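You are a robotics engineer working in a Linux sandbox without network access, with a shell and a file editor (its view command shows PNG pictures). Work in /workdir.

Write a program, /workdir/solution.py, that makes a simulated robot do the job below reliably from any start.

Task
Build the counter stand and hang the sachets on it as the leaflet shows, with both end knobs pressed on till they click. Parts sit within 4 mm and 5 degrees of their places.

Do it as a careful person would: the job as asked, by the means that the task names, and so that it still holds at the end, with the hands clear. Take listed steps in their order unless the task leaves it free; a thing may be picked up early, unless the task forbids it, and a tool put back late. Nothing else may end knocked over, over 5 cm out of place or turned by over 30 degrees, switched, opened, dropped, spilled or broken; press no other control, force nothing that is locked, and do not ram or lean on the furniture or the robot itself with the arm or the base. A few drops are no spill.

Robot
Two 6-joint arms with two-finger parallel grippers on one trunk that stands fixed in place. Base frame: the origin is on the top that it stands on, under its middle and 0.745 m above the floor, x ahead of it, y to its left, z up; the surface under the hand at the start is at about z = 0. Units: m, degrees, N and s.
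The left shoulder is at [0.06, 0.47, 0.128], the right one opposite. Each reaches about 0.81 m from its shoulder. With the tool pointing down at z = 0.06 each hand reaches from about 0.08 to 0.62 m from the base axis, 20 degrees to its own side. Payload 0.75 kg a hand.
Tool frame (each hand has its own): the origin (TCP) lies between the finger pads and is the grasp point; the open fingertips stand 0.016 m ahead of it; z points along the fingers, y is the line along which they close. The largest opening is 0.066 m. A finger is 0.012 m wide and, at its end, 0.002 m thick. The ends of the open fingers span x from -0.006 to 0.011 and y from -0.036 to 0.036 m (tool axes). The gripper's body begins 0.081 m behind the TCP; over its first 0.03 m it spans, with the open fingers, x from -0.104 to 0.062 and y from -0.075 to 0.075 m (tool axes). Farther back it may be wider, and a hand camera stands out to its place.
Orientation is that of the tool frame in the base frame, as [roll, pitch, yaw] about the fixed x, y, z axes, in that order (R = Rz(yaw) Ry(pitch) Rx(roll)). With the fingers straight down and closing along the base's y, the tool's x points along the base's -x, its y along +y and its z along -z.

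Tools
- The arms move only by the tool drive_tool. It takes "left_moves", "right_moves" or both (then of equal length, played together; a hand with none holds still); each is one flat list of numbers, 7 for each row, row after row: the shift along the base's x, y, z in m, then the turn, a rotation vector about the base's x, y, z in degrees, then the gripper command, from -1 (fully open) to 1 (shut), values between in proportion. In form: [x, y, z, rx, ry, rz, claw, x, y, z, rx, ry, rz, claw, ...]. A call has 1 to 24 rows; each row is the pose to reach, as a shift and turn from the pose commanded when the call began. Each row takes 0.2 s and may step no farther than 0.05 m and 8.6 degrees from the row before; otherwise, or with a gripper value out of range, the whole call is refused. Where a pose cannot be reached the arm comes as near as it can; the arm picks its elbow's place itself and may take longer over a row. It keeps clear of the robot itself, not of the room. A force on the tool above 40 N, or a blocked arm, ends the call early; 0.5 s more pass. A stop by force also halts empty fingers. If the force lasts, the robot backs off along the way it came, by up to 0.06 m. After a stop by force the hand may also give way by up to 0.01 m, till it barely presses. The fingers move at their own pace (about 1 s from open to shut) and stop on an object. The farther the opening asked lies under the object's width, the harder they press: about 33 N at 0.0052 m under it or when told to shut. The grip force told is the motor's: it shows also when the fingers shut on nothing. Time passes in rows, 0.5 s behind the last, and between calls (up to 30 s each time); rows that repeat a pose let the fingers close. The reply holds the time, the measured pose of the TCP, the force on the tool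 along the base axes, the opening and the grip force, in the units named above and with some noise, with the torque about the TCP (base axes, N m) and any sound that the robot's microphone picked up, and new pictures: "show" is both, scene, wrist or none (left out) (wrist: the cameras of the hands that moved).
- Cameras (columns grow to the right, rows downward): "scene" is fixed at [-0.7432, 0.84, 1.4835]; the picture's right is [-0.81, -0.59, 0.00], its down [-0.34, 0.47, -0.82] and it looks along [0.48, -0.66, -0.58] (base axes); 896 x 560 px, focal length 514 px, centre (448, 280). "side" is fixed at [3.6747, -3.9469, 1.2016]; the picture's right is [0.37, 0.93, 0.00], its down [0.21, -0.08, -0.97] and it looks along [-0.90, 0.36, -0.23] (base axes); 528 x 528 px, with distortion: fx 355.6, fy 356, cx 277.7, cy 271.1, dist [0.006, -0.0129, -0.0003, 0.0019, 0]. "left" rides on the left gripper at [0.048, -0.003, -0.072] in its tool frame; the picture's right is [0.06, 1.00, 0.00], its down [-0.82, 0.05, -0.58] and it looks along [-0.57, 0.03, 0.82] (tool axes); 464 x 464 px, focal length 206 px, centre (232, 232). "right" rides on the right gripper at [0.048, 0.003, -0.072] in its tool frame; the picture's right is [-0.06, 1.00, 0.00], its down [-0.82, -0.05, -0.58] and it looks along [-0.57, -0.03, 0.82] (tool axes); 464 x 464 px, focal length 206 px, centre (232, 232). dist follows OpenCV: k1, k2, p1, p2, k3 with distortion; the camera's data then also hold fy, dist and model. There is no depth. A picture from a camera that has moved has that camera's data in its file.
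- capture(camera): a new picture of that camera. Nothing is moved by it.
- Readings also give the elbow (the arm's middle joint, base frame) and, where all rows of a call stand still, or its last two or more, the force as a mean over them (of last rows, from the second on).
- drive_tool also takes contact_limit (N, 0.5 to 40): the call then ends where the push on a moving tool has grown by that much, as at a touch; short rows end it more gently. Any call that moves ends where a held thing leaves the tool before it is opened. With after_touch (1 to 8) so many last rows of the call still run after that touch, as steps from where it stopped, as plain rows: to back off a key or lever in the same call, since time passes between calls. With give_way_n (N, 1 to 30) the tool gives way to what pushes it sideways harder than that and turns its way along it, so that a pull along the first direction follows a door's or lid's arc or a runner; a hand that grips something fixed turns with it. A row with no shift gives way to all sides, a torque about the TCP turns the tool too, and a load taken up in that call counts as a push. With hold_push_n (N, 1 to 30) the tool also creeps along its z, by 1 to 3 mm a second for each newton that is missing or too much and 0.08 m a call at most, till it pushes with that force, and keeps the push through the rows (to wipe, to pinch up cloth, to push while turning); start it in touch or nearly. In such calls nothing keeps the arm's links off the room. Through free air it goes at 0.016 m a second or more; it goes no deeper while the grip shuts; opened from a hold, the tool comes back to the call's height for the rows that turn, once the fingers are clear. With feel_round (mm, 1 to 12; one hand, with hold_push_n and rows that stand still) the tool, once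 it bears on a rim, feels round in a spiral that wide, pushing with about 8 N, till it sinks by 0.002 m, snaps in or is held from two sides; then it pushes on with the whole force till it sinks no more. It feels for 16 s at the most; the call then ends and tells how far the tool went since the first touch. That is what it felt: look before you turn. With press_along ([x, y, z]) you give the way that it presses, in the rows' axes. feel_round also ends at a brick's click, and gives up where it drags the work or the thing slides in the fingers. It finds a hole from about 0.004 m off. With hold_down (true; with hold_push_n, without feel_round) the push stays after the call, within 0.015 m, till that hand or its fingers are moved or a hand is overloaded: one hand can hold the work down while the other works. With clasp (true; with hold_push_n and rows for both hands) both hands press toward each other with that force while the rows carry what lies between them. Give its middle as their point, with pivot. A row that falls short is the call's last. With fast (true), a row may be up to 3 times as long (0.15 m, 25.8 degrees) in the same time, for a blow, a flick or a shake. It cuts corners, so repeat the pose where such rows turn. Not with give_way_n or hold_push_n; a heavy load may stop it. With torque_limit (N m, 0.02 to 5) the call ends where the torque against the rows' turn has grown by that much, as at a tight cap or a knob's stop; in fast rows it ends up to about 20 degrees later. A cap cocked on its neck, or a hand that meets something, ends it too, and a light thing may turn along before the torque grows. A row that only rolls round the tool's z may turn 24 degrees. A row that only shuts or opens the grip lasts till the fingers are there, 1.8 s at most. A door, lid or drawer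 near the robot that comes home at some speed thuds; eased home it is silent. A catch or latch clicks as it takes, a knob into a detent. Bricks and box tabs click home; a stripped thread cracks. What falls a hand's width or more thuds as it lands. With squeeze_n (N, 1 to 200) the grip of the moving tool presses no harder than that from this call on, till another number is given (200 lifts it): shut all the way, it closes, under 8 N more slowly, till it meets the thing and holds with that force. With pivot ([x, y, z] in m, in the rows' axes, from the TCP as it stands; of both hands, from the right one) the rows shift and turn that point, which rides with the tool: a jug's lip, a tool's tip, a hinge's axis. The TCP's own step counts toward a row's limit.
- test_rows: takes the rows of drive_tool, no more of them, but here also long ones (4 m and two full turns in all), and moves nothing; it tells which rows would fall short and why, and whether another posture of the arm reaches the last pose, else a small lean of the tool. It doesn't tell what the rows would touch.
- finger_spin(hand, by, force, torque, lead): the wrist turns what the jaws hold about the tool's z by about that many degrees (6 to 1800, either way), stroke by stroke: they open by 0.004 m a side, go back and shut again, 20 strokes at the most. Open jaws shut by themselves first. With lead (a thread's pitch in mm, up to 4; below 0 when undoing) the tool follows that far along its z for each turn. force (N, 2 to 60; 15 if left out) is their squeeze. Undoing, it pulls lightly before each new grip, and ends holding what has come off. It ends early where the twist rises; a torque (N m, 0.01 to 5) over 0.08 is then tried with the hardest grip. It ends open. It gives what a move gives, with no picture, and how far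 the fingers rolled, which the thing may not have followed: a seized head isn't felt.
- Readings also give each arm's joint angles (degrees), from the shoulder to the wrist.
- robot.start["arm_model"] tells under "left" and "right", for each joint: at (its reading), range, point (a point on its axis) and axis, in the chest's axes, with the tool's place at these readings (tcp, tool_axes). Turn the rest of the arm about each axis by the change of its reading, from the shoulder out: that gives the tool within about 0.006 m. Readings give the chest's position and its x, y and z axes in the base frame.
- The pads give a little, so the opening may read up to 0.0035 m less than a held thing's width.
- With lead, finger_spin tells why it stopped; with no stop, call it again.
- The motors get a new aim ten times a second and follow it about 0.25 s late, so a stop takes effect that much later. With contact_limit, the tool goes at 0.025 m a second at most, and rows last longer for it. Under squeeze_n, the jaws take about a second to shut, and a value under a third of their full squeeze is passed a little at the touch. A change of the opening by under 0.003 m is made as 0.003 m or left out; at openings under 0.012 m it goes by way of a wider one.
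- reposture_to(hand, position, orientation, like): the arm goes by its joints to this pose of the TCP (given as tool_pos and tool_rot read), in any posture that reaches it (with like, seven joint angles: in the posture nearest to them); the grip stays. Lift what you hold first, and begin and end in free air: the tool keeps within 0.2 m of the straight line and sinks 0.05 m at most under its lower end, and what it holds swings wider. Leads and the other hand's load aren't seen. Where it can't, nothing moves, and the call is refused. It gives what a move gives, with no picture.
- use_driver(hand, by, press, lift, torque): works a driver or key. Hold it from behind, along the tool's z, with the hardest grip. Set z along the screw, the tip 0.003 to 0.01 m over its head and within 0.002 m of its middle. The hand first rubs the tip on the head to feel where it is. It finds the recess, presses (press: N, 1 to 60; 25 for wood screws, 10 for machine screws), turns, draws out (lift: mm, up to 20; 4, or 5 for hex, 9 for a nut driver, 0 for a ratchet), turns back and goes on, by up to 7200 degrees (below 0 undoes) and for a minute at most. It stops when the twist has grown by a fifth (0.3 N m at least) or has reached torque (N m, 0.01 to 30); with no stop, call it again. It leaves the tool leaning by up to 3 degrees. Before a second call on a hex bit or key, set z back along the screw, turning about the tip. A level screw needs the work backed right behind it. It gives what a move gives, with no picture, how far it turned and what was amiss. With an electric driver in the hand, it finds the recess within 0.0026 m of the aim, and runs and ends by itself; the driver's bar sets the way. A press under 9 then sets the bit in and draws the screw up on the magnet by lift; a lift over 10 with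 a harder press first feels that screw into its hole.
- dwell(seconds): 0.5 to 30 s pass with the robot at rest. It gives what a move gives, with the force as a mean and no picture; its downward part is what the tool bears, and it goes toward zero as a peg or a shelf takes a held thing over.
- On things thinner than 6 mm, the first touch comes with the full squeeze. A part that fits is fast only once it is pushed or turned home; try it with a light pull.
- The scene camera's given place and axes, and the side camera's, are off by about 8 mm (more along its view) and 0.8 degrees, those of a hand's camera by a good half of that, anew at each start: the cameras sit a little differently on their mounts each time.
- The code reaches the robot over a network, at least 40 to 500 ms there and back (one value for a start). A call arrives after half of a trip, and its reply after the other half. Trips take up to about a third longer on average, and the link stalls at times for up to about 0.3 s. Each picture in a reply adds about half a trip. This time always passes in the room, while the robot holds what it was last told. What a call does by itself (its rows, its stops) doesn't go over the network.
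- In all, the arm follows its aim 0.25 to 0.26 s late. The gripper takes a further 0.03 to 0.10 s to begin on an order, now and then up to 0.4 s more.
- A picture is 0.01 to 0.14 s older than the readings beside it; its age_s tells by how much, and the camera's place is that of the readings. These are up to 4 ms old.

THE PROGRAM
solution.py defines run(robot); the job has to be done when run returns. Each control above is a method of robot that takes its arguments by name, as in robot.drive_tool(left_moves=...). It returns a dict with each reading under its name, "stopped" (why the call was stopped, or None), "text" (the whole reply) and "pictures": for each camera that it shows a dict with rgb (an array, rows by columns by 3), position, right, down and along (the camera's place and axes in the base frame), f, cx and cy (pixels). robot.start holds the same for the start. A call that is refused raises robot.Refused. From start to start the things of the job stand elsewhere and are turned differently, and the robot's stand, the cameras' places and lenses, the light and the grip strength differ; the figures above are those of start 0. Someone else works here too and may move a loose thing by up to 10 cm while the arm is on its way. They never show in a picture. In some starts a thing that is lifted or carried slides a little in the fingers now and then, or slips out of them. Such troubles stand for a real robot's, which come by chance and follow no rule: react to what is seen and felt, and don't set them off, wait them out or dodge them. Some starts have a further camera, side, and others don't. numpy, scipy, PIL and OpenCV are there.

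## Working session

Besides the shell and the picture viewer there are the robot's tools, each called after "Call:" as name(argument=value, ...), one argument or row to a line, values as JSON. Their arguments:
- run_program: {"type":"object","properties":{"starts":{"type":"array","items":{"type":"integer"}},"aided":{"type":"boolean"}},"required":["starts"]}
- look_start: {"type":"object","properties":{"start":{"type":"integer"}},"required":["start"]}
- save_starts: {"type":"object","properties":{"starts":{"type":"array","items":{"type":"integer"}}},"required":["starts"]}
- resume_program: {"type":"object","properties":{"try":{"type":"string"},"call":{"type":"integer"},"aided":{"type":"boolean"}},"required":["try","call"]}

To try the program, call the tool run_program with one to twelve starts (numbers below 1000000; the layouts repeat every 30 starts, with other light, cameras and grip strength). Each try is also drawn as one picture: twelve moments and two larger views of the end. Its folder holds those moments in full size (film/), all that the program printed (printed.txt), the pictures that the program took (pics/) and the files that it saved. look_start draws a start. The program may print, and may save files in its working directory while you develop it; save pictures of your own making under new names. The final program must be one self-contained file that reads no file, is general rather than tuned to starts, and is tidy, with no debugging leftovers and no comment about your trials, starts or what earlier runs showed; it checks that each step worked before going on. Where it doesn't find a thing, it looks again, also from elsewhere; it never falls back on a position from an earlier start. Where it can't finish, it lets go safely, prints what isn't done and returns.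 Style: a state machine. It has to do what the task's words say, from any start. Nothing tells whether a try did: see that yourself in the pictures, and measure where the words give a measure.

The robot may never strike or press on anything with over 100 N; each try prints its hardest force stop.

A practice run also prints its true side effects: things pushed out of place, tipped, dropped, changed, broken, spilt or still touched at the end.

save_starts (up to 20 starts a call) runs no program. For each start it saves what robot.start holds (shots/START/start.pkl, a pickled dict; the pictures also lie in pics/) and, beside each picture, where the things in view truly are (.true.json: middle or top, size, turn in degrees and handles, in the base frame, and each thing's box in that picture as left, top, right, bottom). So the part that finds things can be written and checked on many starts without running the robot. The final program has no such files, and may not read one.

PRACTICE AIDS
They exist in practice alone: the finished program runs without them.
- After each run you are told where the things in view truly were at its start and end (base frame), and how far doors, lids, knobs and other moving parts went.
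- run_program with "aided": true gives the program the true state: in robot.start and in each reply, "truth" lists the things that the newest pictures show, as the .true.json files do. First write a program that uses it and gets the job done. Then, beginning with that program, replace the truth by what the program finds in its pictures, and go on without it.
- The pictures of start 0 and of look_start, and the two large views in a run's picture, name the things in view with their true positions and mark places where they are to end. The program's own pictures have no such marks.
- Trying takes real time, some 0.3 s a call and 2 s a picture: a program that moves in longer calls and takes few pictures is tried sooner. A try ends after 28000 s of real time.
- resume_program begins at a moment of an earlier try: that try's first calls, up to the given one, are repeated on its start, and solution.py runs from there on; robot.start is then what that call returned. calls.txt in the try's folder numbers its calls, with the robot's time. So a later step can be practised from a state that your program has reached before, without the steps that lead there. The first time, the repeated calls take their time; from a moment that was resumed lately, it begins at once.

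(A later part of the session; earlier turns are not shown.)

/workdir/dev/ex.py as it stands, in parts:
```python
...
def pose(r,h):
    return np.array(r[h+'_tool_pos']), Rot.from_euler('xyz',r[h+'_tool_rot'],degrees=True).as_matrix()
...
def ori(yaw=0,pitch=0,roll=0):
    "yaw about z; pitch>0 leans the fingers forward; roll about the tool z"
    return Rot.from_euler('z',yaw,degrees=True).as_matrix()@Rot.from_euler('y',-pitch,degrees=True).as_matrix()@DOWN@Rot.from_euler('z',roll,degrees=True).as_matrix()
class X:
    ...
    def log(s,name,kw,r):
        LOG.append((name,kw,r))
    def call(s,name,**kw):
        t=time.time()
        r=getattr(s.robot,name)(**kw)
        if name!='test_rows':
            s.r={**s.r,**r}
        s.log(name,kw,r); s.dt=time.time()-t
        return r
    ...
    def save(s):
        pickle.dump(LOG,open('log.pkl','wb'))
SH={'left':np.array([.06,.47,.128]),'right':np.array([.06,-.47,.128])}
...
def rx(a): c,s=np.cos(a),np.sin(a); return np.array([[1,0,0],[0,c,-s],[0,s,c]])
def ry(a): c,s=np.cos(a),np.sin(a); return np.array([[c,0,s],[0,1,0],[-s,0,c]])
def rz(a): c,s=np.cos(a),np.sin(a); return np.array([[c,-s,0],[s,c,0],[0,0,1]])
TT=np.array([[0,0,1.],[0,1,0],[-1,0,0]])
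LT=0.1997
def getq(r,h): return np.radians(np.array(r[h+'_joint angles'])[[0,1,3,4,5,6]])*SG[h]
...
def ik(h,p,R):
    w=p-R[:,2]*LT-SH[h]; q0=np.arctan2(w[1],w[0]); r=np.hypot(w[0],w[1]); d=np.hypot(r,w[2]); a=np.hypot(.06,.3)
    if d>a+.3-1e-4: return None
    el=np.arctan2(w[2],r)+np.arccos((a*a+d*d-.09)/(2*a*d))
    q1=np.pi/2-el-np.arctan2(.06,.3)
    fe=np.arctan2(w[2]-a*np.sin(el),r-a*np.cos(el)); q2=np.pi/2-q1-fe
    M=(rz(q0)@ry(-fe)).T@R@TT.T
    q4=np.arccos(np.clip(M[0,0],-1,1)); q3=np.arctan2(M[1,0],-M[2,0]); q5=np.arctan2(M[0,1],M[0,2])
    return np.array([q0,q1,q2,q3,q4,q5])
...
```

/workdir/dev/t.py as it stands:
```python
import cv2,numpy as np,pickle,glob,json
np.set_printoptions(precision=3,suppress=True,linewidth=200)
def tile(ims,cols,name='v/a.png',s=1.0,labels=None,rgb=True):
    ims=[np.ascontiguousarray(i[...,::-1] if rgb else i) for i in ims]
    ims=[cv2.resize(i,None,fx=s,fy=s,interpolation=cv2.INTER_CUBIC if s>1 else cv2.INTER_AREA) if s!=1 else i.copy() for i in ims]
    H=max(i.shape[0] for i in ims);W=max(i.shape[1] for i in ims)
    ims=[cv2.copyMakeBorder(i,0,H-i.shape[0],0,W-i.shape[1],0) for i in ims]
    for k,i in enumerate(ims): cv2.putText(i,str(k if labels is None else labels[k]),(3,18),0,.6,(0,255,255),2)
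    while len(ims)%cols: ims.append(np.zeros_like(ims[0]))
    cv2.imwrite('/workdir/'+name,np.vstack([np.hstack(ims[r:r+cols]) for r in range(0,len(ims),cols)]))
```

View /workdir/v/a.png

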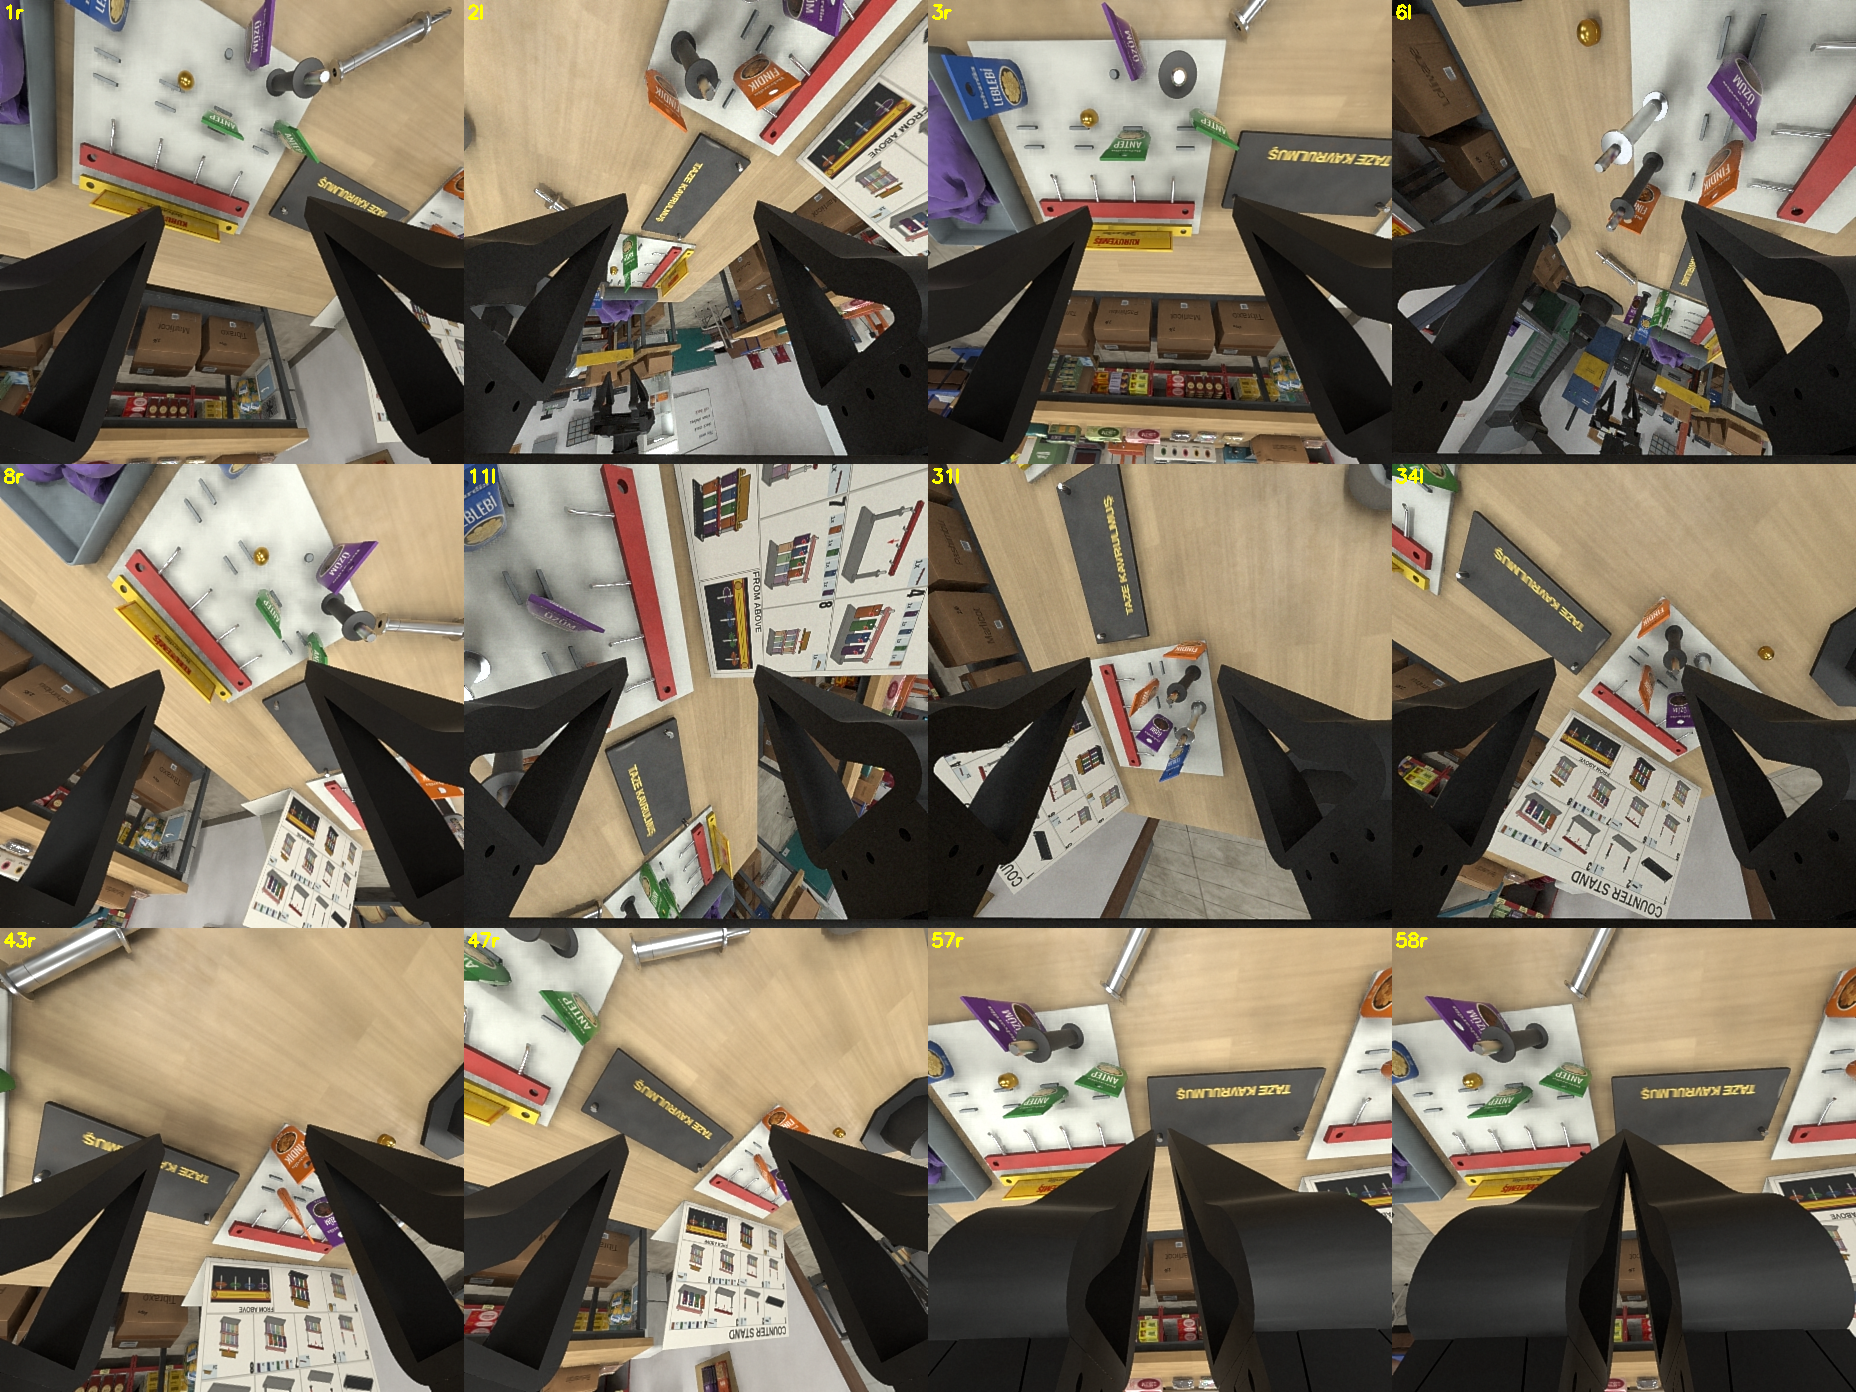

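```bash
cd /workdir; cat > dev/sfm.py <<'E'
exec(open('/workdir/dev/t.py').read()); exec(open('/workdir/dev/ex.py').read())
import scipy.sparse as sp, sys
from scipy.sparse.csgraph import connected_components
def load(run,last=None):
    L=pickle.load(open(f'/workdir/runs/{run}/log.pkl','rb')); V=[]; prev=None
    for i,(n,k,r) in enumerate(L[:last]):
        for h in('left','right'):
            if h in r.get('pictures',{}) and h+'_width' in r:
                c=r['pictures'][h]
                V.append(dict(i=i,h=h,rgb=c['rgb'],p=np.array(c['position']),R=Rot.from_matrix(np.array([c['right'],c['down'],c['along']]).T).as_matrix(),q=getq(r,h),qprev=getq(prev,h) if prev else getq(r,h),tool=pose(r,h),w=r[h+'_width'],F=r[h+'_contact_force']))
        if 'left_width' in r: prev=r
    return V
F=205.6
def feats(V):
    sift=cv2.SIFT_create(1200,contrastThreshold=.015)
    for h in SH:
        st=np.array([v['rgb'].max(2) for v in V if v['h']==h])
        m=cv2.dilate((np.percentile(st,85,axis=0)<75).astype(np.uint8),np.ones((9,9)))
        for v in V:
            if v['h']==h:
                k,d=sift.detectAndCompute(cv2.cvtColor(v['rgb'],cv2.COLOR_RGB2GRAY),1-m)
                v['uv']=np.array([a.pt for a in k])-.25+.5; v['d']=np.sqrt(d/d.sum(1,keepdims=True)); v['n']=(v['uv']-232)/F
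def tracks(V):
    off=np.cumsum([0]+[len(v['uv']) for v in V]); E=[]
    for a in range(len(V)):
        for b in range(a):
            A,B=V[a],V[b]
            if A['R'][:,2]@B['R'][:,2]<.4: continue
            S=A['d']@B['d'].T; j=S.argmax(1); i=np.arange(len(j)); s1=S[i,j].copy(); mut=S.argmax(0)[j]==i; S[i,j]=0; s2=S.max(1)
            g=mut&((2-2*s1)<.6*(2-2*s2)); i,j=i[g],j[g]
            if len(i)<15: continue
            Em,inl=cv2.findEssentialMat(A['n'][i],B['n'][j],np.eye(3),cv2.USAC_MAGSAC,.999,1./F)
            if inl is None or inl.sum()<15: continue
            g=inl.ravel()>0; E.append(np.c_[i[g]+off[a],j[g]+off[b]])
    E=np.vstack(E); n,lab=connected_components(sp.coo_matrix((np.ones(len(E)),(E[:,0],E[:,1])),(off[-1],)*2),directed=False)
    cam=np.repeat(np.arange(len(V)),np.diff(off)); N=np.vstack([v['n'] for v in V])
    cnt=np.bincount(lab); u=np.unique(lab*1000+cam); ucnt=np.bincount(u//1000)
    g=((cnt>=3)&(cnt==ucnt))[lab]; return cam[g],np.unique(lab[g],return_inverse=True)[1],N[g]
def skew(v):
    S=np.zeros(v.shape[:-1]+(3,3)); S[...,0,1]=-v[...,2];S[...,0,2]=v[...,1];S[...,1,2]=-v[...,0]; return S-S.swapaxes(-1,-2)
def ba(V,cam,pt,N):
    P=np.array([v['p'] for v in V]);R=np.array([v['R'] for v in V]);P0,R0=P.copy(),R.copy();n=pt.max()+1;m=len(V)
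    first=np.zeros(n,int); first[pt]=np.arange(len(pt)); O=P[cam[first]].copy()
    D=np.einsum('nij,nj->ni',R[cam[first]],np.c_[N[first],np.ones(n)]); D/=np.linalg.norm(D,axis=1)[:,None]; rho=np.full(n,2.)
    for it,sc in enumerate([30]*3+[10]*3+[4]*4+[2]*4+[1]*8):
        e1=np.cross(D,[.3,.5,.8]);e1/=np.linalg.norm(e1,axis=1)[:,None];e2=np.cross(D,e1)
        W=D[pt]+rho[pt,None]*(O[pt]-P[cam]); Rt=R[cam].swapaxes(1,2); X=np.einsum('nij,nj->ni',Rt,W); z=np.maximum(X[:,2],.05)
        r=(X[:,:2]/z[:,None]-N)*F; e=np.linalg.norm(r,axis=1); w=np.sqrt(1/(1+(e/sc)**2))/.4
        J=np.zeros((len(z),2,3));J[:,0,0]=J[:,1,1]=1/z;J[:,:,2]=-X[:,:2]/z[:,None]**2;J=J@Rt*F*w[:,None,None]; r=r*w[:,None]
        Jc=np.concatenate([-J*rho[pt,None,None],J@skew(W)],2); Jp=J@np.stack([e1[pt],e2[pt],O[pt]-P[cam]],2)
        Hp=np.zeros((n,3,3));np.add.at(Hp,pt,Jp.swapaxes(1,2)@Jp);Hp+=np.diag([1,1,.3]);gp=np.zeros((n,3));np.add.at(gp,pt,np.einsum('nki,nk->ni',Jp,r))
        Hc=np.zeros((m,6,6));np.add.at(Hc,cam,Jc.swapaxes(1,2)@Jc);gc=np.zeros((m,6));np.add.at(gc,cam,np.einsum('nki,nk->ni',Jc,r))
        pw=np.array([1/.03**2]*3+[1/.2**2]*3);Hc+=np.diag(pw);gc+=pw*np.c_[P-P0,Rot.from_matrix(R@R0.swapaxes(1,2)).as_rotvec()]
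        B=Jc.swapaxes(1,2)@Jp; ii=(cam[:,None,None]*6+np.arange(6)[:,None]+0*np.arange(3));jj=(pt[:,None,None]*3+np.arange(3)+0*np.arange(6)[:,None])
        B=sp.csr_matrix((B.ravel(),(ii.ravel(),jj.ravel())),(m*6,n*3));Hi=sp.block_diag(list(np.linalg.inv(Hp))).tocsr()
        S=sp.block_diag(list(Hc)).toarray()-(B@Hi@B.T).toarray(); dc=np.linalg.solve(S,-(gc.ravel()-B@(Hi@gp.ravel())));dp=-(Hi@(gp.ravel()+B.T@dc)).reshape(n,3);dc=dc.reshape(m,6)
        P+=dc[:,:3];R=Rot.from_rotvec(dc[:,3:]).as_matrix()@R;D+=e1*dp[:,:1]+e2*dp[:,1:2];D/=np.linalg.norm(D,axis=1)[:,None];rho=np.clip(rho+dp[:,2],.05,15)
    print('obs',len(e),'pts',n,'med',np.median(e),'inl',(e<1.5).mean())
    for k,v in enumerate(V): v['P']=P[k];v['Rt']=R[k];v['nin']=((e<1)&(cam==k)).sum();v['H']=S[k*6:k*6+6,k*6:k*6+6]
    return O+D/rho[:,None],np.bincount(pt,e<1)
if __name__=='__main__':
    for run in sys.argv[1:]:
        V=[v for v in load(run) if v['w']>.06]; feats(V); X,c=ba(V,*tracks(V))
        for v in V: v.pop('d')
        pickle.dump((V,X,c),open(f'/workdir/runs/{run}/sfm.pkl','wb'))
        for v in V[:14]: print(v['i'],v['h'][0],v['nin'],(v['P']-v['p'])*1000,Rot.from_matrix(v['Rt']@v['R'].T).as_rotvec(degrees=True))
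E
time python3 dev/sfm.py 005_start17 005_start21
```

```text
obs 15006 pts 2793 med 0.3219618712444291 inl 0.8595228575236572
0 l 135 [-3.053 -1.732 -0.016] [ 3.11   0.092 -0.501]
0 r 207 [ 1.237 -3.224 -2.302] [-1.836  0.658 -0.47 ]
1 l 112 [ 0.204  2.742 -1.782] [ 2.389  1.567 -1.436]
1 r 177 [2.111 0.534 0.194] [-1.509  1.29  -0.349]
2 l 152 [ 4.738  6.01  -1.641] [ 2.446 -2.05   0.182]
2 r 171 [1.01  6.166 0.812] [-1.294  1.274 -0.235]
3 l 112 [ 1.051  4.448 -1.308] [ 2.991 -0.545  0.18 ]
3 r 243 [ 2.793 -0.619 -0.674] [-1.667  0.837 -0.487]
4 l 75 [ 1.87  -1.746  4.529] [ 2.765 -0.42   0.647]
4 r 191 [ 1.808 -1.407  0.542] [-1.827  0.732 -0.489]
5 l 90 [-0.757  4.692 -6.847] [ 2.335  1.671 -1.473]
5 r 159 [ 6.521 -4.097  1.42 ] [-1.719  0.398 -0.704]
6 l 7 [10.577  3.441 -9.791] [ 1.911  0.207 -2.023]
6 r 109 [2.244 2.958 0.36 ] [-1.775  0.863 -0.432]
obs 15350 pts 2831 med 0.32824775026164965 inl 0.892442996742671
0 l 324 [ 5.525 -0.153  0.923] [ 0.29   1.836 -0.598]
0 r 136 [-8.227 -0.359 -3.699] [-0.986 -1.908  3.837]
1 l 285 [ 3.953 -1.802  0.334] [-0.015  2.205 -0.46 ]
1 r 127 [-4.875 -1.721 -3.199] [-0.94  -2.848  3.563]
2 l 271 [ 3.973  1.297 -0.963] [ 1.109  1.664 -0.361]
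2 r 67 [-6.017  2.721 -2.01 ] [-1.859 -1.769  3.617]
3 l 213 [2.101 0.447 0.05 ] [ 0.431  2.016 -0.942]
3 r 186 [-5.656 -1.065 -1.646] [-1.45  -1.746  4.171]
4 l 134 [ 1.104 -1.743 -0.642] [0.121 2.636 0.027]
4 r 114 [-5.19  -0.842 -0.362] [-0.756 -1.192  4.04 ]
5 l 166 [ 1.353 -2.354  0.009] [-0.901  1.177 -1.775]
5 r 140 [-2.228 -2.782 -0.462] [-0.935 -1.289  4.353]
6 l 29 [ 2.474 -0.446  0.843] [-0.459  1.939 -1.497]
6 r 79 [-5.637  4.598  0.148] [-1.316 -1.15   4.158]
real	1m30.039s
user	2m50.004s
sys	0m1.023s
```

```bash
cd /workdir; cat > dev/fit.py <<'E'
exec(open('/workdir/dev/t.py').read()); exec(open('/workdir/dev/ex.py').read())
import sys
from scipy.optimize import least_squares
def chain(h,q):
    A0=rz(q[0]); A1=A0@ry(q[1]); e=SH[h]+A1@[.06,0,.3]; A2=A1@ry(q[2]-np.pi/2); w=e+A2[:,0]*.3; A3=A2@rx(q[3]); A4=A3@ry(q[4]); A5=A4@rx(q[5])
    return np.array([SH[h],SH[h],e,e,w,w]),np.array([[0,0,1],A0[:,1],A0[:,1],A2[:,0],A3[:,1],A4[:,0]]),w+A5[:,0]*LT,A5@TT
def grav(h,q):
    o,a,t,R=chain(h,q)
    ms=[(1,.8,o[1]+(o[2]-o[1])*.6),(2,.6,o[2]+(o[4]-o[2])*.45),(5,.75,t+R@[-.012,0,-.125])]
    return np.array([sum(np.cross(c-o[j],[0,0,-9.8*m])@a[j] for k,m,c in ms if k>=j) for j in range(6)])
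def fit(run,terms,verbose=True):
    V,X,c=pickle.load(open(f'/workdir/runs/{run}/sfm.pkl','rb')); V=[v for v in V if v['nin']>50]
    rows=[];rhs=[];names=[];pri=[]
    def col(n,s):
        if n not in names: names.append(n);pri.append(s)
        return names.index(n)
    for v in V:
        h=v['h'];o,a,t,R=chain(h,v['q']);g=grav(h,v['q']);J={}
        def rot(n,s,ax,pt,k=1): J[col(n,s)]=J.get(col(n,s),0)+k*np.r_[np.cross(ax,v['p']-pt),ax]
        def tr(n,s,ax,k=1): J[col(n,s)]=J.get(col(n,s),0)+k*np.r_[ax,0,0,0]
        I=np.eye(3)
        for i in range(3):
            rot(f'g r{i}',1,I[i],0);tr(f'g t{i}',1,I[i]); rot(f'{h[0]} mr{i}',.012,R[:,i],v['p']);tr(f'{h[0]} mt{i}',.004,R[:,i])
            if 'base' in terms: rot(f'{h[0]} br{i}',.02,I[i],o[0]);tr(f'{h[0]} bt{i}',.005,I[i])
            if 'tool' in terms: rot(f'{h[0]} tr{i}',.06,R[:,i],t)
        tr('g s',1,v['p'])
        for j in range(6):
            if 'off' in terms: rot(f'{h[0]} o{j}',.05,a[j],o[j])
            if 'flex' in terms and j: rot(f'{h[0]} f{j}',.05,a[j],o[j],g[j])
            if 'lashg' in terms and j: rot(f'{h[0]} lg{j}',.02,a[j],o[j],np.tanh(g[j]/.03))
            if 'lashm' in terms: rot(f'{h[0]} lm{j}',.02,a[j],o[j],np.tanh((v['q']-v['qprev'])[j]/.02))
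            if 'gain' in terms: rot(f'{h[0]} k{j}',.02,a[j],o[j],v['q'][j]-[0,0,1.57,0,1.57,0][j])
            if 'sin' in terms: rot(f'{h[0]} s{j}',.02,a[j],o[j],np.sin(v['q'][j]));rot(f'{h[0]} c{j}',.02,a[j],o[j],np.cos(v['q'][j]))
        if 'len' in terms:
            tr(f'{h[0]} L1',.003,(o[2]-o[1])/.306);tr(f'{h[0]} L2',.003,a[3])
        rows.append(J);rhs.append(np.r_[v['P']-v['p'],Rot.from_matrix(v['Rt']@v['R'].T).as_rotvec()])
    A=np.zeros((len(V),6,len(names)))
    for k,J in enumerate(rows):
        for j,c in J.items(): A[k,:,j]=c
    b=np.array(rhs);W=np.tile([1/.001]*3+[1/.002]*3,(len(V),1))*1.
    w=np.ones(len(V))
    for it in range(5):
        x=np.linalg.lstsq(np.vstack([(A*(W*w[:,None])[...,None]).reshape(-1,len(names)),np.diag(1/np.array(pri))]),np.r_[(b*W*w[:,None]).ravel(),np.zeros(len(names))],rcond=None)[0]
        r=b-A@x; w=1/np.sqrt(1+((r*W)**2).mean(1)/4)
    print(run,terms,len(V),'res mm',1.48*np.median(np.abs(r[:,:3]),0)*1000,'deg',1.48*np.degrees(np.median(np.abs(r[:,3:]),0)))
    if verbose:
        G={}
        for n,v in zip(names,x): G.setdefault(n[:-1],[]).append(v)
        print('; '.join(f"{k} {np.round(np.array(v)*(1000 if k.split()[1] in('t','mt','bt','L','') else 57.3),2)}" for k,v in sorted(G.items(),key=lambda kv:kv[0][2:]) if len(k)>2 ))
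    return V,r
if __name__=='__main__':
  for run in sys.argv[1:]:
    for t in (['off'],['tool'],['off','base'],['off','flex'],['off','lashm'],['off','lashg'],['off','gain'],['off','sin'],['off','len'],['off','tool']): fit(run,t,False)
    fit(run,['off','tool','flex','lashm','lashg'])
    fit(run,['off','tool','base','flex','lashm','lashg','gain','len'])
E
python3 dev/fit.py 005_start17 005_start21
```

```text
005_start17 ['off'] 79 res mm [0.429 0.5   0.56 ] deg [0.093 0.067 0.046]
005_start17 ['tool'] 79 res mm [1.492 0.86  1.658] deg [0.572 0.831 0.263]
005_start17 ['off', 'base'] 79 res mm [0.261 0.271 0.289] deg [0.022 0.021 0.026]
005_start17 ['off', 'flex'] 79 res mm [0.407 0.507 0.525] deg [0.079 0.062 0.042]
005_start17 ['off', 'lashm'] 79 res mm [0.464 0.515 0.577] deg [0.077 0.071 0.047]
005_start17 ['off', 'lashg'] 79 res mm [0.377 0.539 0.528] deg [0.084 0.071 0.051]
005_start17 ['off', 'gain'] 79 res mm [0.425 0.471 0.581] deg [0.073 0.064 0.048]
005_start17 ['off', 'sin'] 79 res mm [0.436 0.461 0.564] deg [0.067 0.062 0.042]
005_start17 ['off', 'len'] 79 res mm [0.426 0.41  0.571] deg [0.089 0.077 0.039]
005_start17 ['off', 'tool'] 79 res mm [0.434 0.501 0.564] deg [0.093 0.068 0.046]
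005_start17 ['off', 'tool', 'flex', 'lashm', 'lashg'] 79 res mm [0.407 0.525 0.531] deg [0.077 0.071 0.048]
l f [ 0.01  0.28  0.01  0.04 -1.15]; r f [-0.01 -0.06  0.46 -0.2   0.86]; l lg [ 0.08 -0.15  0.02  0.01 -0.01]; r lg [-0.01  0.05 -0.03  0.03  0.04]; l lm [-0.01  0.01  0.02  0.01  0.   -0.02]; r lm [ 0.    0.01  0.01 -0.03  0.   -0.  ]; l mr [-0.1   0.06  0.  ]; r mr [0.03 0.14 0.06]; l mt [ 5.64  1.5  -5.71]; r mt [ 2.   -0.79  3.44]; l o [-1.01  0.52 -0.96  3.02  1.79 -0.11]; r o [ 0.05 -0.04  0.32 -0.06  1.51  0.33]; g r [-0.8  -0.13  0.37]; g t [10.56 -6.44  3.59]; l tr [-0.14 -0.08 -0.16]; r tr [-0.32 -0.27  0.47]
005_start17 ['off', 'tool', 'base', 'flex', 'lashm', 'lashg', 'gain', 'len'] 79 res mm [0.259 0.226 0.268] deg [0.018 0.022 0.023]
l L [0.04 0.39]; r L [0.02 0.06]; l br [ 0.37 -0.31 -0.12]; r br [-0.01  0.31  0.03]; l bt [-0.1  -0.34 -0.42]; r bt [0.1  0.34 0.42]; l f [-0.05  0.11  0.08 -0.03 -0.22]; r f [ 0.06 -0.02  0.25 -0.18 -0.05]; l k [-0.02  0.2  -0.04  0.04 -0.01 -0.01]; r k [ 0.02 -0.32 -0.04  0.12 -0.05  0.  ]; l lg [ 0.07 -0.05  0.01  0.01  0.05]; r lg [-0.08  0.04 -0.    0.02 -0.  ]; l lm [-0.    0.01  0.01  0.    0.01 -0.01]; r lm [ 0.   -0.01 -0.   -0.01  0.   -0.01]; l mr [-0.09  0.04 -0.04]; r mr [0.03 0.16 0.05]; l mt [ 5.62  1.57 -6.76]; r mt [ 2.03 -0.64  3.95]; l o [-0.73  0.45 -0.34  2.77  1.89 -0.13]; r o [ 0.19 -0.49  0.26 -0.23  1.33  0.3 ]; g r [-0.96 -0.06  0.13]; g t [10.24 -6.41  2.78]; l tr [-0.11 -0.03 -0.18]; r tr [-0.31 -0.27  0.44]
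005_start21 ['off'] 73 res mm [0.376 0.421 0.417] deg [0.161 0.074 0.052]
005_start21 ['tool'] 73 res mm [1.984 1.458 1.238] deg [0.819 0.507 0.26 ]
005_start21 ['off', 'base'] 73 res mm [0.262 0.274 0.391] deg [0.033 0.033 0.028]
005_start21 ['off', 'flex'] 73 res mm [0.395 0.447 0.466] deg [0.122 0.056 0.053]
005_start21 ['off', 'lashm'] 73 res mm [0.34  0.477 0.488] deg [0.163 0.073 0.052]
005_start21 ['off', 'lashg'] 73 res mm [0.403 0.421 0.404] deg [0.141 0.077 0.053]
005_start21 ['off', 'gain'] 73 res mm [0.391 0.386 0.453] deg [0.121 0.058 0.047]
005_start21 ['off', 'sin'] 73 res mm [0.411 0.414 0.463] deg [0.125 0.057 0.051]
005_start21 ['off', 'len'] 73 res mm [0.344 0.352 0.389] deg [0.159 0.07  0.053]
005_start21 ['off', 'tool'] 73 res mm [0.378 0.419 0.419] deg [0.162 0.074 0.053]
005_start21 ['off', 'tool', 'flex', 'lashm', 'lashg'] 73 res mm [0.415 0.46  0.425] deg [0.126 0.077 0.053]
l f [-0.01  0.03  0.71 -0.06  0.54]; r f [ 0.05  0.25 -0.15  0.49 -0.02]; l lg [-0.   -0.05 -0.07  0.04 -0.03]; r lg [ 0.02 -0.16 -0.03 -0.07 -0.02]; l lm [ 0.    0.01  0.02 -0.    0.01 -0.01]; r lm [ 0.01 -0.02 -0.    0.   -0.02  0.01]; l mr [ 0.11 -0.05  0.07]; r mr [ 0.04  0.14 -0.07]; l mt [-0.28 -2.59 -2.14]; r mt [ 6.17 -0.82 -2.61]; l o [ 0.91 -0.02 -0.32 -0.46  2.07  0.36]; r o [ 1.19  0.14 -0.98 -1.96 -0.79 -1.44]; g r [-0.29  0.28 -0.54]; g t [ 2.99 -2.07  0.68]; l tr [0.31 0.1  0.51]; r tr [ 0.12 -0.31 -2.08]
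005_start21 ['off', 'tool', 'base', 'flex', 'lashm', 'lashg', 'gain', 'len'] 73 res mm [0.252 0.254 0.322] deg [0.031 0.034 0.028]
l L [0.62 0.33]; r L [0.06 0.05]; l br [0.18 0.47 0.1 ]; r br [ 0.11 -0.47  0.13]; l bt [ 0.26 -0.37 -0.34]; r bt [-0.26  0.37  0.34]; l f [ 0.04 -0.04  0.05 -0.03  0.12]; r f [-0.02  0.02  0.54  0.22 -0.48]; l k [ 0.03 -0.25 -0.01 -0.04 -0.1  -0.01]; r k [ 0.06  0.17  0.03  0.18  0.07 -0.01]; l lg [-0.07 -0.04  0.    0.01  0.02]; r lg [ 0.08 -0.01 -0.   -0.01 -0.  ]; l lm [ 0.   -0.01 -0.    0.    0.01 -0.  ]; r lm [-0.    0.01  0.    0.   -0.01  0.01]; l mr [ 0.12 -0.06  0.07]; r mr [ 0.05  0.14 -0.05]; l mt [-0.19 -2.65 -2.61]; r mt [ 5.91 -1.17 -2.21]; l o [ 0.61 -0.46 -0.23 -0.3   2.16  0.38]; r o [ 0.8   0.52 -0.09 -1.61 -0.76 -1.4 ]; g r [-0.37  0.18 -0.26]; g t [ 3.66 -2.84 -0.32]; l tr [0.28 0.11 0.55]; r tr [ 0.05 -0.4  -2.02]
```

```bash
cd /workdir; sed -i 's/\[.06,0,.3\]/[.05955,0,.3]/; s/np.hypot(.06,.3)/np.hypot(.05955,.3)/; s/np.arctan2(.06,.3)/np.arctan2(.05955,.3)/' dev/ex.py dev/fit.py
cat dev/ex.py > solution.py; cat >> solution.py <<'E'
def run(robot):
    x=X(robot)
    def rep(h,p,R): return x.call('reposture_to',hand=h,position=list(p),orientation=[float(a) for a in Rot.from_matrix(R).as_euler('xyz',degrees=True)])
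    rep('left',(.3,.17,.22),ori(-30,10)); rep('right',(.28,-.3,.2),ori(20,30))
    def step(d,rv=(0,0,0),n=1):
        m=[float(v) for i in range(1,n+1) for v in [*(np.array(d)*i/n),*(np.array(rv)*i/n),-1]]
        x.call('drive_tool',left_moves=m,right_moves=m)
    for ax in np.eye(3):
        for s in [1]*8+[-1]*12+[1]*4: step(ax*s*.001)
    for ax in np.eye(3):
        for s in (1,-1,-1,1): step(ax*s*.02,n=4)
    x.call('dwell',seconds=3)
    for ax in np.eye(3):
        for s in [1]*4+[-1]*6+[1]*2: step((0,0,0),ax*s*.5)
    rng=np.random.default_rng(0); c=np.zeros(6)
    for i in range(40):
        t=rng.normal(0,1,6)*[.004,.004,.004,1,1,1]; step((t-c)[:3],(t-c)[3:]); c=t
    x.save()
E
```

```text
(no output)
```

Call:
run_program(
  starts=[17,1],
)

```text
start 17: the program ran to its end; ended at 138 s after 163 calls; force stops 0; side effects: none; picture: runs/006_start17/film.png
truly, at the start (base frame, m): stand foot middle [0.387, -0.002, 0.016], turned -93.0 degrees; post middle [0.261, 0.21, 0.076], turned -90.0 degrees; post middle [0.261, -0.22, 0.076], turned -90.0 degrees; peg rail middle [0.421, 0.3, 0.015], turned -90.0 degrees; hazelnut sachet middle [0.253, 0.163, 0.053], turned 168.0 degrees; pistachio sachet middle [0.331, -0.274, 0.053], turned -90.0 degrees; chickpea sachet middle [0.314, 0.38, 0.053], turned 27.0 degrees; raisin sachet middle [0.242, -0.266, 0.053], turned 22.0 degrees; post middle [0.261, 0.28, 0.076], turned -90.0 degrees; post middle [0.171, -0.112, 0.015], turned -131.0 degrees; peg rail middle [0.42, -0.31, 0.015], turned -90.0 degrees; raisin sachet middle [0.342, 0.309, 0.053], turned -39.0 degrees; chickpea sachet middle [0.271, -0.414, 0.053], turned 174.0 degrees; pistachio sachet middle [0.31,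 -0.178, 0.053], turned -114.0 degrees; hazelnut sachet middle [0.349, 0.233, 0.053], turned -122.0 degrees; header sign middle [0.488, -0.31, 0.039], turned -90.0 degrees
truly, at the end (base frame, m): stand foot middle [0.387, -0.002, 0.016], turned -93.0 degrees; post middle [0.261, 0.21, 0.076], turned -90.0 degrees; post middle [0.261, -0.22, 0.076], turned -90.0 degrees; peg rail middle [0.421, 0.3, 0.015], turned -90.0 degrees; hazelnut sachet middle [0.253, 0.163, 0.053], turned 168.0 degrees; pistachio sachet middle [0.331, -0.274, 0.053], turned -90.0 degrees; chickpea sachet middle [0.314, 0.38, 0.053], turned 27.0 degrees; raisin sachet middle [0.242, -0.266, 0.053], turned 22.0 degrees; post middle [0.261, 0.28, 0.076], turned -90.0 degrees; post middle [0.171, -0.112, 0.015], turned -131.0 degrees; peg rail middle [0.42, -0.31, 0.015], turned -90.0 degrees; raisin sachet middle [0.342, 0.309, 0.053], turned -39.0 degrees; chickpea sachet middle [0.271, -0.414, 0.053], turned 174.0 degrees; pistachio sachet middle [0.31, -0.178, 0.053], turned -114.0 degrees; hazelnut sachet middle [0.349, 0.233, 0.053], turned -122.0 degrees; header sign middle [0.488, -0.31, 0.039], turned -90.0 degrees

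start 1: the program ran to its end; ended at 162 s after 163 calls; force stops 0; side effects: none; picture: runs/006_start1/film.png
truly, at the start (base frame, m): stand foot middle [0.32, -0.019, 0.016], turned 23.0 degrees; post middle [0.251, 0.177, 0.076], turned 127.0 degrees; post middle [0.287, -0.179, 0.076], turned 162.0 degrees; peg rail middle [0.421, 0.3, 0.015], turned -90.0 degrees; hazelnut sachet middle [0.331, 0.264, 0.053], turned -90.0 degrees; pistachio sachet middle [0.166, -0.205, 0.009], turned -31.0 degrees; chickpea sachet middle [0.299, 0.429, 0.053], turned 81.0 degrees; raisin sachet middle [0.331, -0.418, 0.053], turned -90.0 degrees; post middle [0.243, 0.241, 0.076], turned 175.0 degrees; post middle [0.285, -0.385, 0.076], turned 98.0 degrees; peg rail middle [0.405, -0.282, 0.015], turned -92.0 degrees; raisin sachet middle [0.331, 0.336, 0.053], turned -90.0 degrees; chickpea sachet middle [0.331, -0.346, 0.053], turned -90.0 degrees; pistachio sachet middle [0.235, -0.388, 0.053], turned -121.0 degrees; hazelnut sachet middle [0.299, 0.199, 0.053], turned -98.0 degrees; header sign middle [0.488, -0.31, 0.039], turned -90.0 degrees
truly, at the end (base frame, m): stand foot middle [0.32, -0.019, 0.016], turned 23.0 degrees; post middle [0.251, 0.177, 0.076], turned 127.0 degrees; post middle [0.287, -0.179, 0.076], turned 162.0 degrees; peg rail middle [0.421, 0.3, 0.015], turned -90.0 degrees; hazelnut sachet middle [0.331, 0.264, 0.053], turned -90.0 degrees; pistachio sachet middle [0.166, -0.205, 0.009], turned -31.0 degrees; chickpea sachet middle [0.299, 0.429, 0.053], turned 81.0 degrees; raisin sachet middle [0.331, -0.418, 0.053], turned -90.0 degrees; post middle [0.243, 0.241, 0.076], turned 175.0 degrees; post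 middle [0.285, -0.385, 0.076], turned 98.0 degrees; peg rail middle [0.405, -0.282, 0.015], turned -92.0 degrees; raisin sachet middle [0.331, 0.336, 0.053], turned -90.0 degrees; chickpea sachet middle [0.331, -0.346, 0.053], turned -90.0 degrees; pistachio sachet middle [0.235, -0.388, 0.053], turned -121.0 degrees; hazelnut sachet middle [0.299, 0.199, 0.053], turned -98.0 degrees; header sign middle [0.488, -0.31, 0.039], turned -90.0 degrees
```

```bash
cd /workdir; cat > dev/fr.py <<'E'
exec(open('/workdir/dev/t.py').read()); exec(open('/workdir/dev/ex.py').read())
import sys
def seq(run,h):
    L=pickle.load(open(f'runs/{run}/log.pkl','rb')); out=[];c=None
    for n,k,r in L:
        if n=='reposture_to' and k['hand']==h: c=(np.array(k['position']),Rot.from_euler('xyz',k['orientation'],degrees=True).as_matrix())
        if c is None or h+'_width' not in r: continue
        if n=='drive_tool' and h+'_moves' in k:
            m=np.array(k[h+'_moves'][-7:]); c=(c[0]+m[:3],Rot.from_rotvec(m[3:6],degrees=True).as_matrix()@c[1])
        p,R=pose(r,h); out.append((c,(p,R),np.degrees(ik(h,*c)),np.degrees(ik(h,p,R)),r))
    return out
if __name__=='__main__':
  run=sorted(glob.glob('runs/*_start17'))[-1][5:]
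  np.set_printoptions(precision=2)
  S=seq(run,'left'); p0=S[0][0][0]
  for i,(c,m,qc,qm,r) in enumerate(S):
    if i<26 or 50<i<88: print(i,np.round((c[0]-p0)*1000,1),np.round((m[0]-p0)*1000,1),qm-qc,r['left_contact_force'])
E
python3 dev/fr.py
```

```text
0 [0. 0. 0.] [-2.6  3.2 -7.2] [-0.04  0.28  0.9   0.02  0.36 -0.21] [-1.5, 2.5, -1.5]
1 [0. 0. 0.] [-1.5  2.3 -6.8] [ 0.    0.33  0.79  0.04  0.1  -0.18] [-1.3, 1.7, 0.0]
2 [1. 0. 0.] [-1.4  2.2 -6.7] [-0.11  0.24  0.88  0.03  0.09 -0.09] [-1.3, 2.3, -0.4]
3 [2. 0. 0.] [-0.9  2.6 -6.8] [-0.13  0.12  1.04  0.04  0.05 -0.12] [-1.7, 1.7, -1.3]
4 [3. 0. 0.] [-0.4  2.1 -6.8] [-0.25  0.14  1.02  0.06  0.07 -0.23] [-1.6, 1.7, -1.8]
5 [4. 0. 0.] [ 0.3  2.4 -6.6] [-0.28 -0.    1.16  0.1  -0.02 -0.27] [-1.4, 1.2, -1.3]
6 [5. 0. 0.] [ 1.2  3.  -7.3] [-0.26 -0.01  1.29  0.16 -0.02 -0.27] [-1.0, 2.3, 0.3]
7 [6. 0. 0.] [ 2.4  2.1 -6.6] [-0.29  0.05  1.1   0.1  -0.02 -0.18] [-1.2, 1.6, -1.4]
8 [7. 0. 0.] [ 4.2  1.5 -6.2] [-0.27  0.17  0.89  0.15 -0.02 -0.27] [-2.2, 1.9, -1.9]
9 [8. 0. 0.] [ 5.6  2.3 -6.6] [-0.16  0.18  0.94  0.18  0.03 -0.07] [-2.4, 2.2, -0.8]
10 [7. 0. 0.] [ 5.7  2.1 -6.4] [-0.06  0.27  0.8   0.2  -0.02  0.03] [-2.4, 2.5, -0.7]
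11 [6. 0. 0.] [ 5.7  2.  -6.3] [0.05 0.41 0.62 0.2  0.03 0.04] [-1.4, 1.0, -0.7]
12 [5. 0. 0.] [ 5.7  1.9 -6.3] [ 0.22  0.51  0.5   0.07 -0.01  0.23] [0.5, 0.2, 1.1]
13 [4. 0. 0.] [ 4.3  1.  -6.5] [ 0.08  0.6   0.43  0.09 -0.02  0.09] [-0.2, 0.7, -0.2]
14 [3. 0. 0.] [ 3.9  0.6 -6.5] [0.12 0.73 0.28 0.08 0.   0.13] [1.3, -1.2, -0.6]
15 [2. 0. 0.] [ 3.3  0.3 -6.4] [0.14 0.82 0.15 0.08 0.04 0.16] [1.5, -0.6, 0.5]
16 [1. 0. 0.] [ 1.9 -0.9 -6.5] [ 0.03  0.93  0.04 -0.    0.01  0.06] [1.6, -1.7, 1.3]
17 [0. 0. 0.] [ 1.3 -1.1 -6.5] [ 0.05  1.01 -0.05  0.01  0.02 -0.01] [1.8, -2.3, 1.2]
18 [-1.  0.  0.] [ 0.1 -1.2 -7.7] [ 0.02  1.16 -0.01  0.01  0.06  0.04] [1.4, -2.9, 0.8]
19 [-2.  0.  0.] [-1.1 -0.8 -8.9] [0.03 1.23 0.11 0.02 0.09 0.04] [2.9, -2.0, 1.2]
20 [-3.  0.  0.] [-2.3 -1.6 -9.3] [-0.07  1.34  0.06  0.03  0.03 -0.07] [2.7, -2.4, 1.3]
21 [-4.  0.  0.] [ -3.4  -1.1 -10. ] [ 0.01  1.38  0.13 -0.07  0.1   0.03] [2.3, -2.8, 2.3]
22 [-3.  0.  0.] [ -3.5  -1.  -10. ] [-0.2   1.21  0.34  0.1   0.03 -0.22] [1.1, -2.0, 0.9]
23 [-2.  0.  0.] [-3.5 -1.  -9.9] [-0.28  1.07  0.49  0.02 -0.01 -0.28] [0.5, -1.4, 0.3]
24 [-1.  0.  0.] [-3.4 -0.9 -9.9] [-0.43  0.97  0.6   0.12  0.02 -0.36] [-0.1, -0.6, 0.1]
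25 [0. 0. 0.] [-2.7  0.1 -9.5] [-0.38  0.78  0.75  0.12  0.05 -0.3 ] [-0.4, -0.5, -0.9]
51 [0. 0. 2.] [-1.2  0.  -6.5] [-0.18  0.65  0.74  0.07 -0.28 -0.08] [0.0, -0.5, -0.4]
52 [0. 0. 3.] [-1.5  0.5 -6.4] [-0.18  0.69  0.85  0.08 -0.2  -0.09] [-1.6, -0.4, -1.7]
53 [0. 0. 4.] [-1.5  0.5 -6.3] [-0.18  0.7   1.01  0.1  -0.36 -0.21] [-1.5, 1.3, -0.9]
54 [0. 0. 5.] [-1.4  0.7 -5.3] [-0.15  0.68  1.04  0.09 -0.37 -0.18] [-1.2, 1.7, -1.7]
55 [0. 0. 6.] [-1.3  0.7 -4.5] [-0.12  0.75  0.99  0.05 -0.3  -0.14] [-1.1, 1.5, -2.1]
56 [0. 0. 7.] [-1.6  1.  -3.8] [-0.18  0.69  1.11  0.15 -0.32 -0.22] [-0.8, 0.6, -2.6]
57 [0. 0. 8.] [-1.3  1.1 -2.8] [-0.13  0.7   1.1   0.14 -0.32 -0.17] [-1.4, 1.0, -2.1]
58 [0. 0. 7.] [-1.2  0.6 -2.2] [-0.14  0.69  0.81  0.09 -0.16 -0.15] [-1.1, 1.2, -0.6]
59 [0. 0. 6.] [-1.1  0.5 -2. ] [-0.13  0.72  0.56  0.09  0.07 -0.13] [-0.4, -0.3, -0.1]
60 [0. 0. 5.] [-1.1  0.4 -1.9] [-0.16  0.67  0.41  0.13  0.18 -0.16] [0.2, -0.2, 0.9]
61 [0. 0. 4.] [-0.6  0.  -2. ] [-0.13  0.63  0.3   0.11  0.1  -0.11] [-0.5, -0.7, 2.1]
62 [0. 0. 3.] [-0.4 -0.7 -1.9] [-0.14  0.67  0.06  0.06  0.17 -0.1 ] [0.8, -1.3, 0.9]
63 [0. 0. 2.] [-0.4 -0.7 -2.8] [-0.16  0.61  0.12  0.1   0.08 -0.13] [1.3, -2.4, 1.3]
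64 [0. 0. 1.] [-0.2 -0.6 -3.4] [-0.13  0.62  0.03  0.1   0.15 -0.09] [1.0, -0.6, 1.8]
65 [0. 0. 0.] [-0.2 -0.6 -4.5] [-0.13  0.62  0.05  0.1   0.13 -0.09] [1.2, -0.6, 1.8]
66 [ 0.  0. -1.] [ 0.1 -0.4 -5.6] [-0.06  0.62  0.07  0.07  0.1   0.08] [0.7, -0.6, 0.7]
67 [ 0.  0. -2.] [ 0.2 -0.6 -5.9] [-0.07  0.66 -0.11  0.07  0.24  0.08] [0.5, -1.7, 1.3]
68 [ 0.  0. -3.] [ 0.1 -0.7 -6.3] [-0.11  0.6  -0.14  0.12  0.25  0.03] [0.4, -0.6, 1.3]
69 [ 0.  0. -4.] [-0.1 -0.7 -7.6] [-0.14  0.58 -0.07  0.12  0.19  0.  ] [0.9, -0.7, 1.8]
70 [ 0.  0. -3.] [-0.1 -0.7 -7.7] [-0.14  0.59  0.13  0.13 -0.02 -0.01] [1.2, -0.2, 2.5]
71 [ 0.  0. -2.] [-0.2 -0.6 -7.8] [-0.14  0.58  0.36  0.13 -0.23 -0.03] [0.4, -0.6, -0.4]
72 [ 0.  0. -1.] [-0.3 -0.1 -8. ] [-0.06  0.62  0.52  0.04 -0.25  0.05] [0.2, -0.9, -0.4]
73 [0. 0. 0.] [-0.6  0.3 -8.1] [-0.09  0.62  0.72  0.1  -0.32 -0.  ] [0.0, 0.6, -0.6]
74 [20.  0.  0.] [18.2  1.4 -6.6] [-0.17  0.23  0.89  0.2  -0.19 -0.18] [-2.3, 2.1, -0.9]
75 [0. 0. 0.] [  1.1  -0.6 -10.5] [ 0.11  1.36  0.23 -0.07  0.01  0.12] [2.2, -2.6, 0.5]
76 [-20.   0.   0.] [-19.3  -1.  -10.2] [-0.    1.35  0.26  0.01 -0.04 -0.02] [1.8, -3.3, 1.8]
77 [0. 0. 0.] [-2.6  2.2 -7.5] [-0.22  0.13  1.19  0.21 -0.24 -0.15] [-2.0, 2.5, -2.3]
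78 [ 0. 20.  0.] [ 1.5 18.6 -8.5] [-0.05  1.41 -0.12  0.18  0.17 -0.06] [2.9, -2.1, 1.6]
79 [0. 0. 0.] [-1.3  2.6 -7.3] [ 0.08  0.16  1.1  -0.01 -0.29  0.1 ] [-1.6, 2.1, -1.6]
80 [  0. -20.   0.] [ -1.7 -17.5  -7.7] [-0.    0.07  1.3   0.02 -0.48 -0.01] [-2.2, 2.4, -2.4]
81 [0. 0. 0.] [ -0.6  -1.7 -10. ] [-0.33  1.32  0.2   0.21  0.1  -0.26] [1.7, -2.8, 0.3]
82 [ 0.  0. 20.] [-0.5  0.1  5.7] [-0.17  1.26  1.05  0.22 -0.25 -0.24] [-0.4, -0.3, -2.4]
83 [0. 0. 0.] [ 0.2 -1.2 -8.4] [-0.15  1.16  0.1   0.14  0.1   0.13] [1.5, -4.1, 1.2]
84 [  0.   0. -20.] [ -0.8  -0.5 -26.5] [-0.2   0.9   0.06  0.1   0.28  0.01] [2.2, -1.1, 1.5]
85 [0. 0. 0.] [ -1.    0.7 -12.5] [-0.11  1.07  0.96  0.11 -0.23 -0.17] [-0.3, -0.4, -1.4]
86 [0. 0. 0.] [ -0.8   0.3 -11.4] [-0.15  1.08  0.75  0.16 -0.12 -0.2 ] [-0.1, 0.2, -1.3]
87 [0. 0. 0.] [ -1.1   1.1 -10.9] [ 0.05  0.8   0.99 -0.16 -0.28 -0.01] [-1.2, 0.9, -1.1]
```

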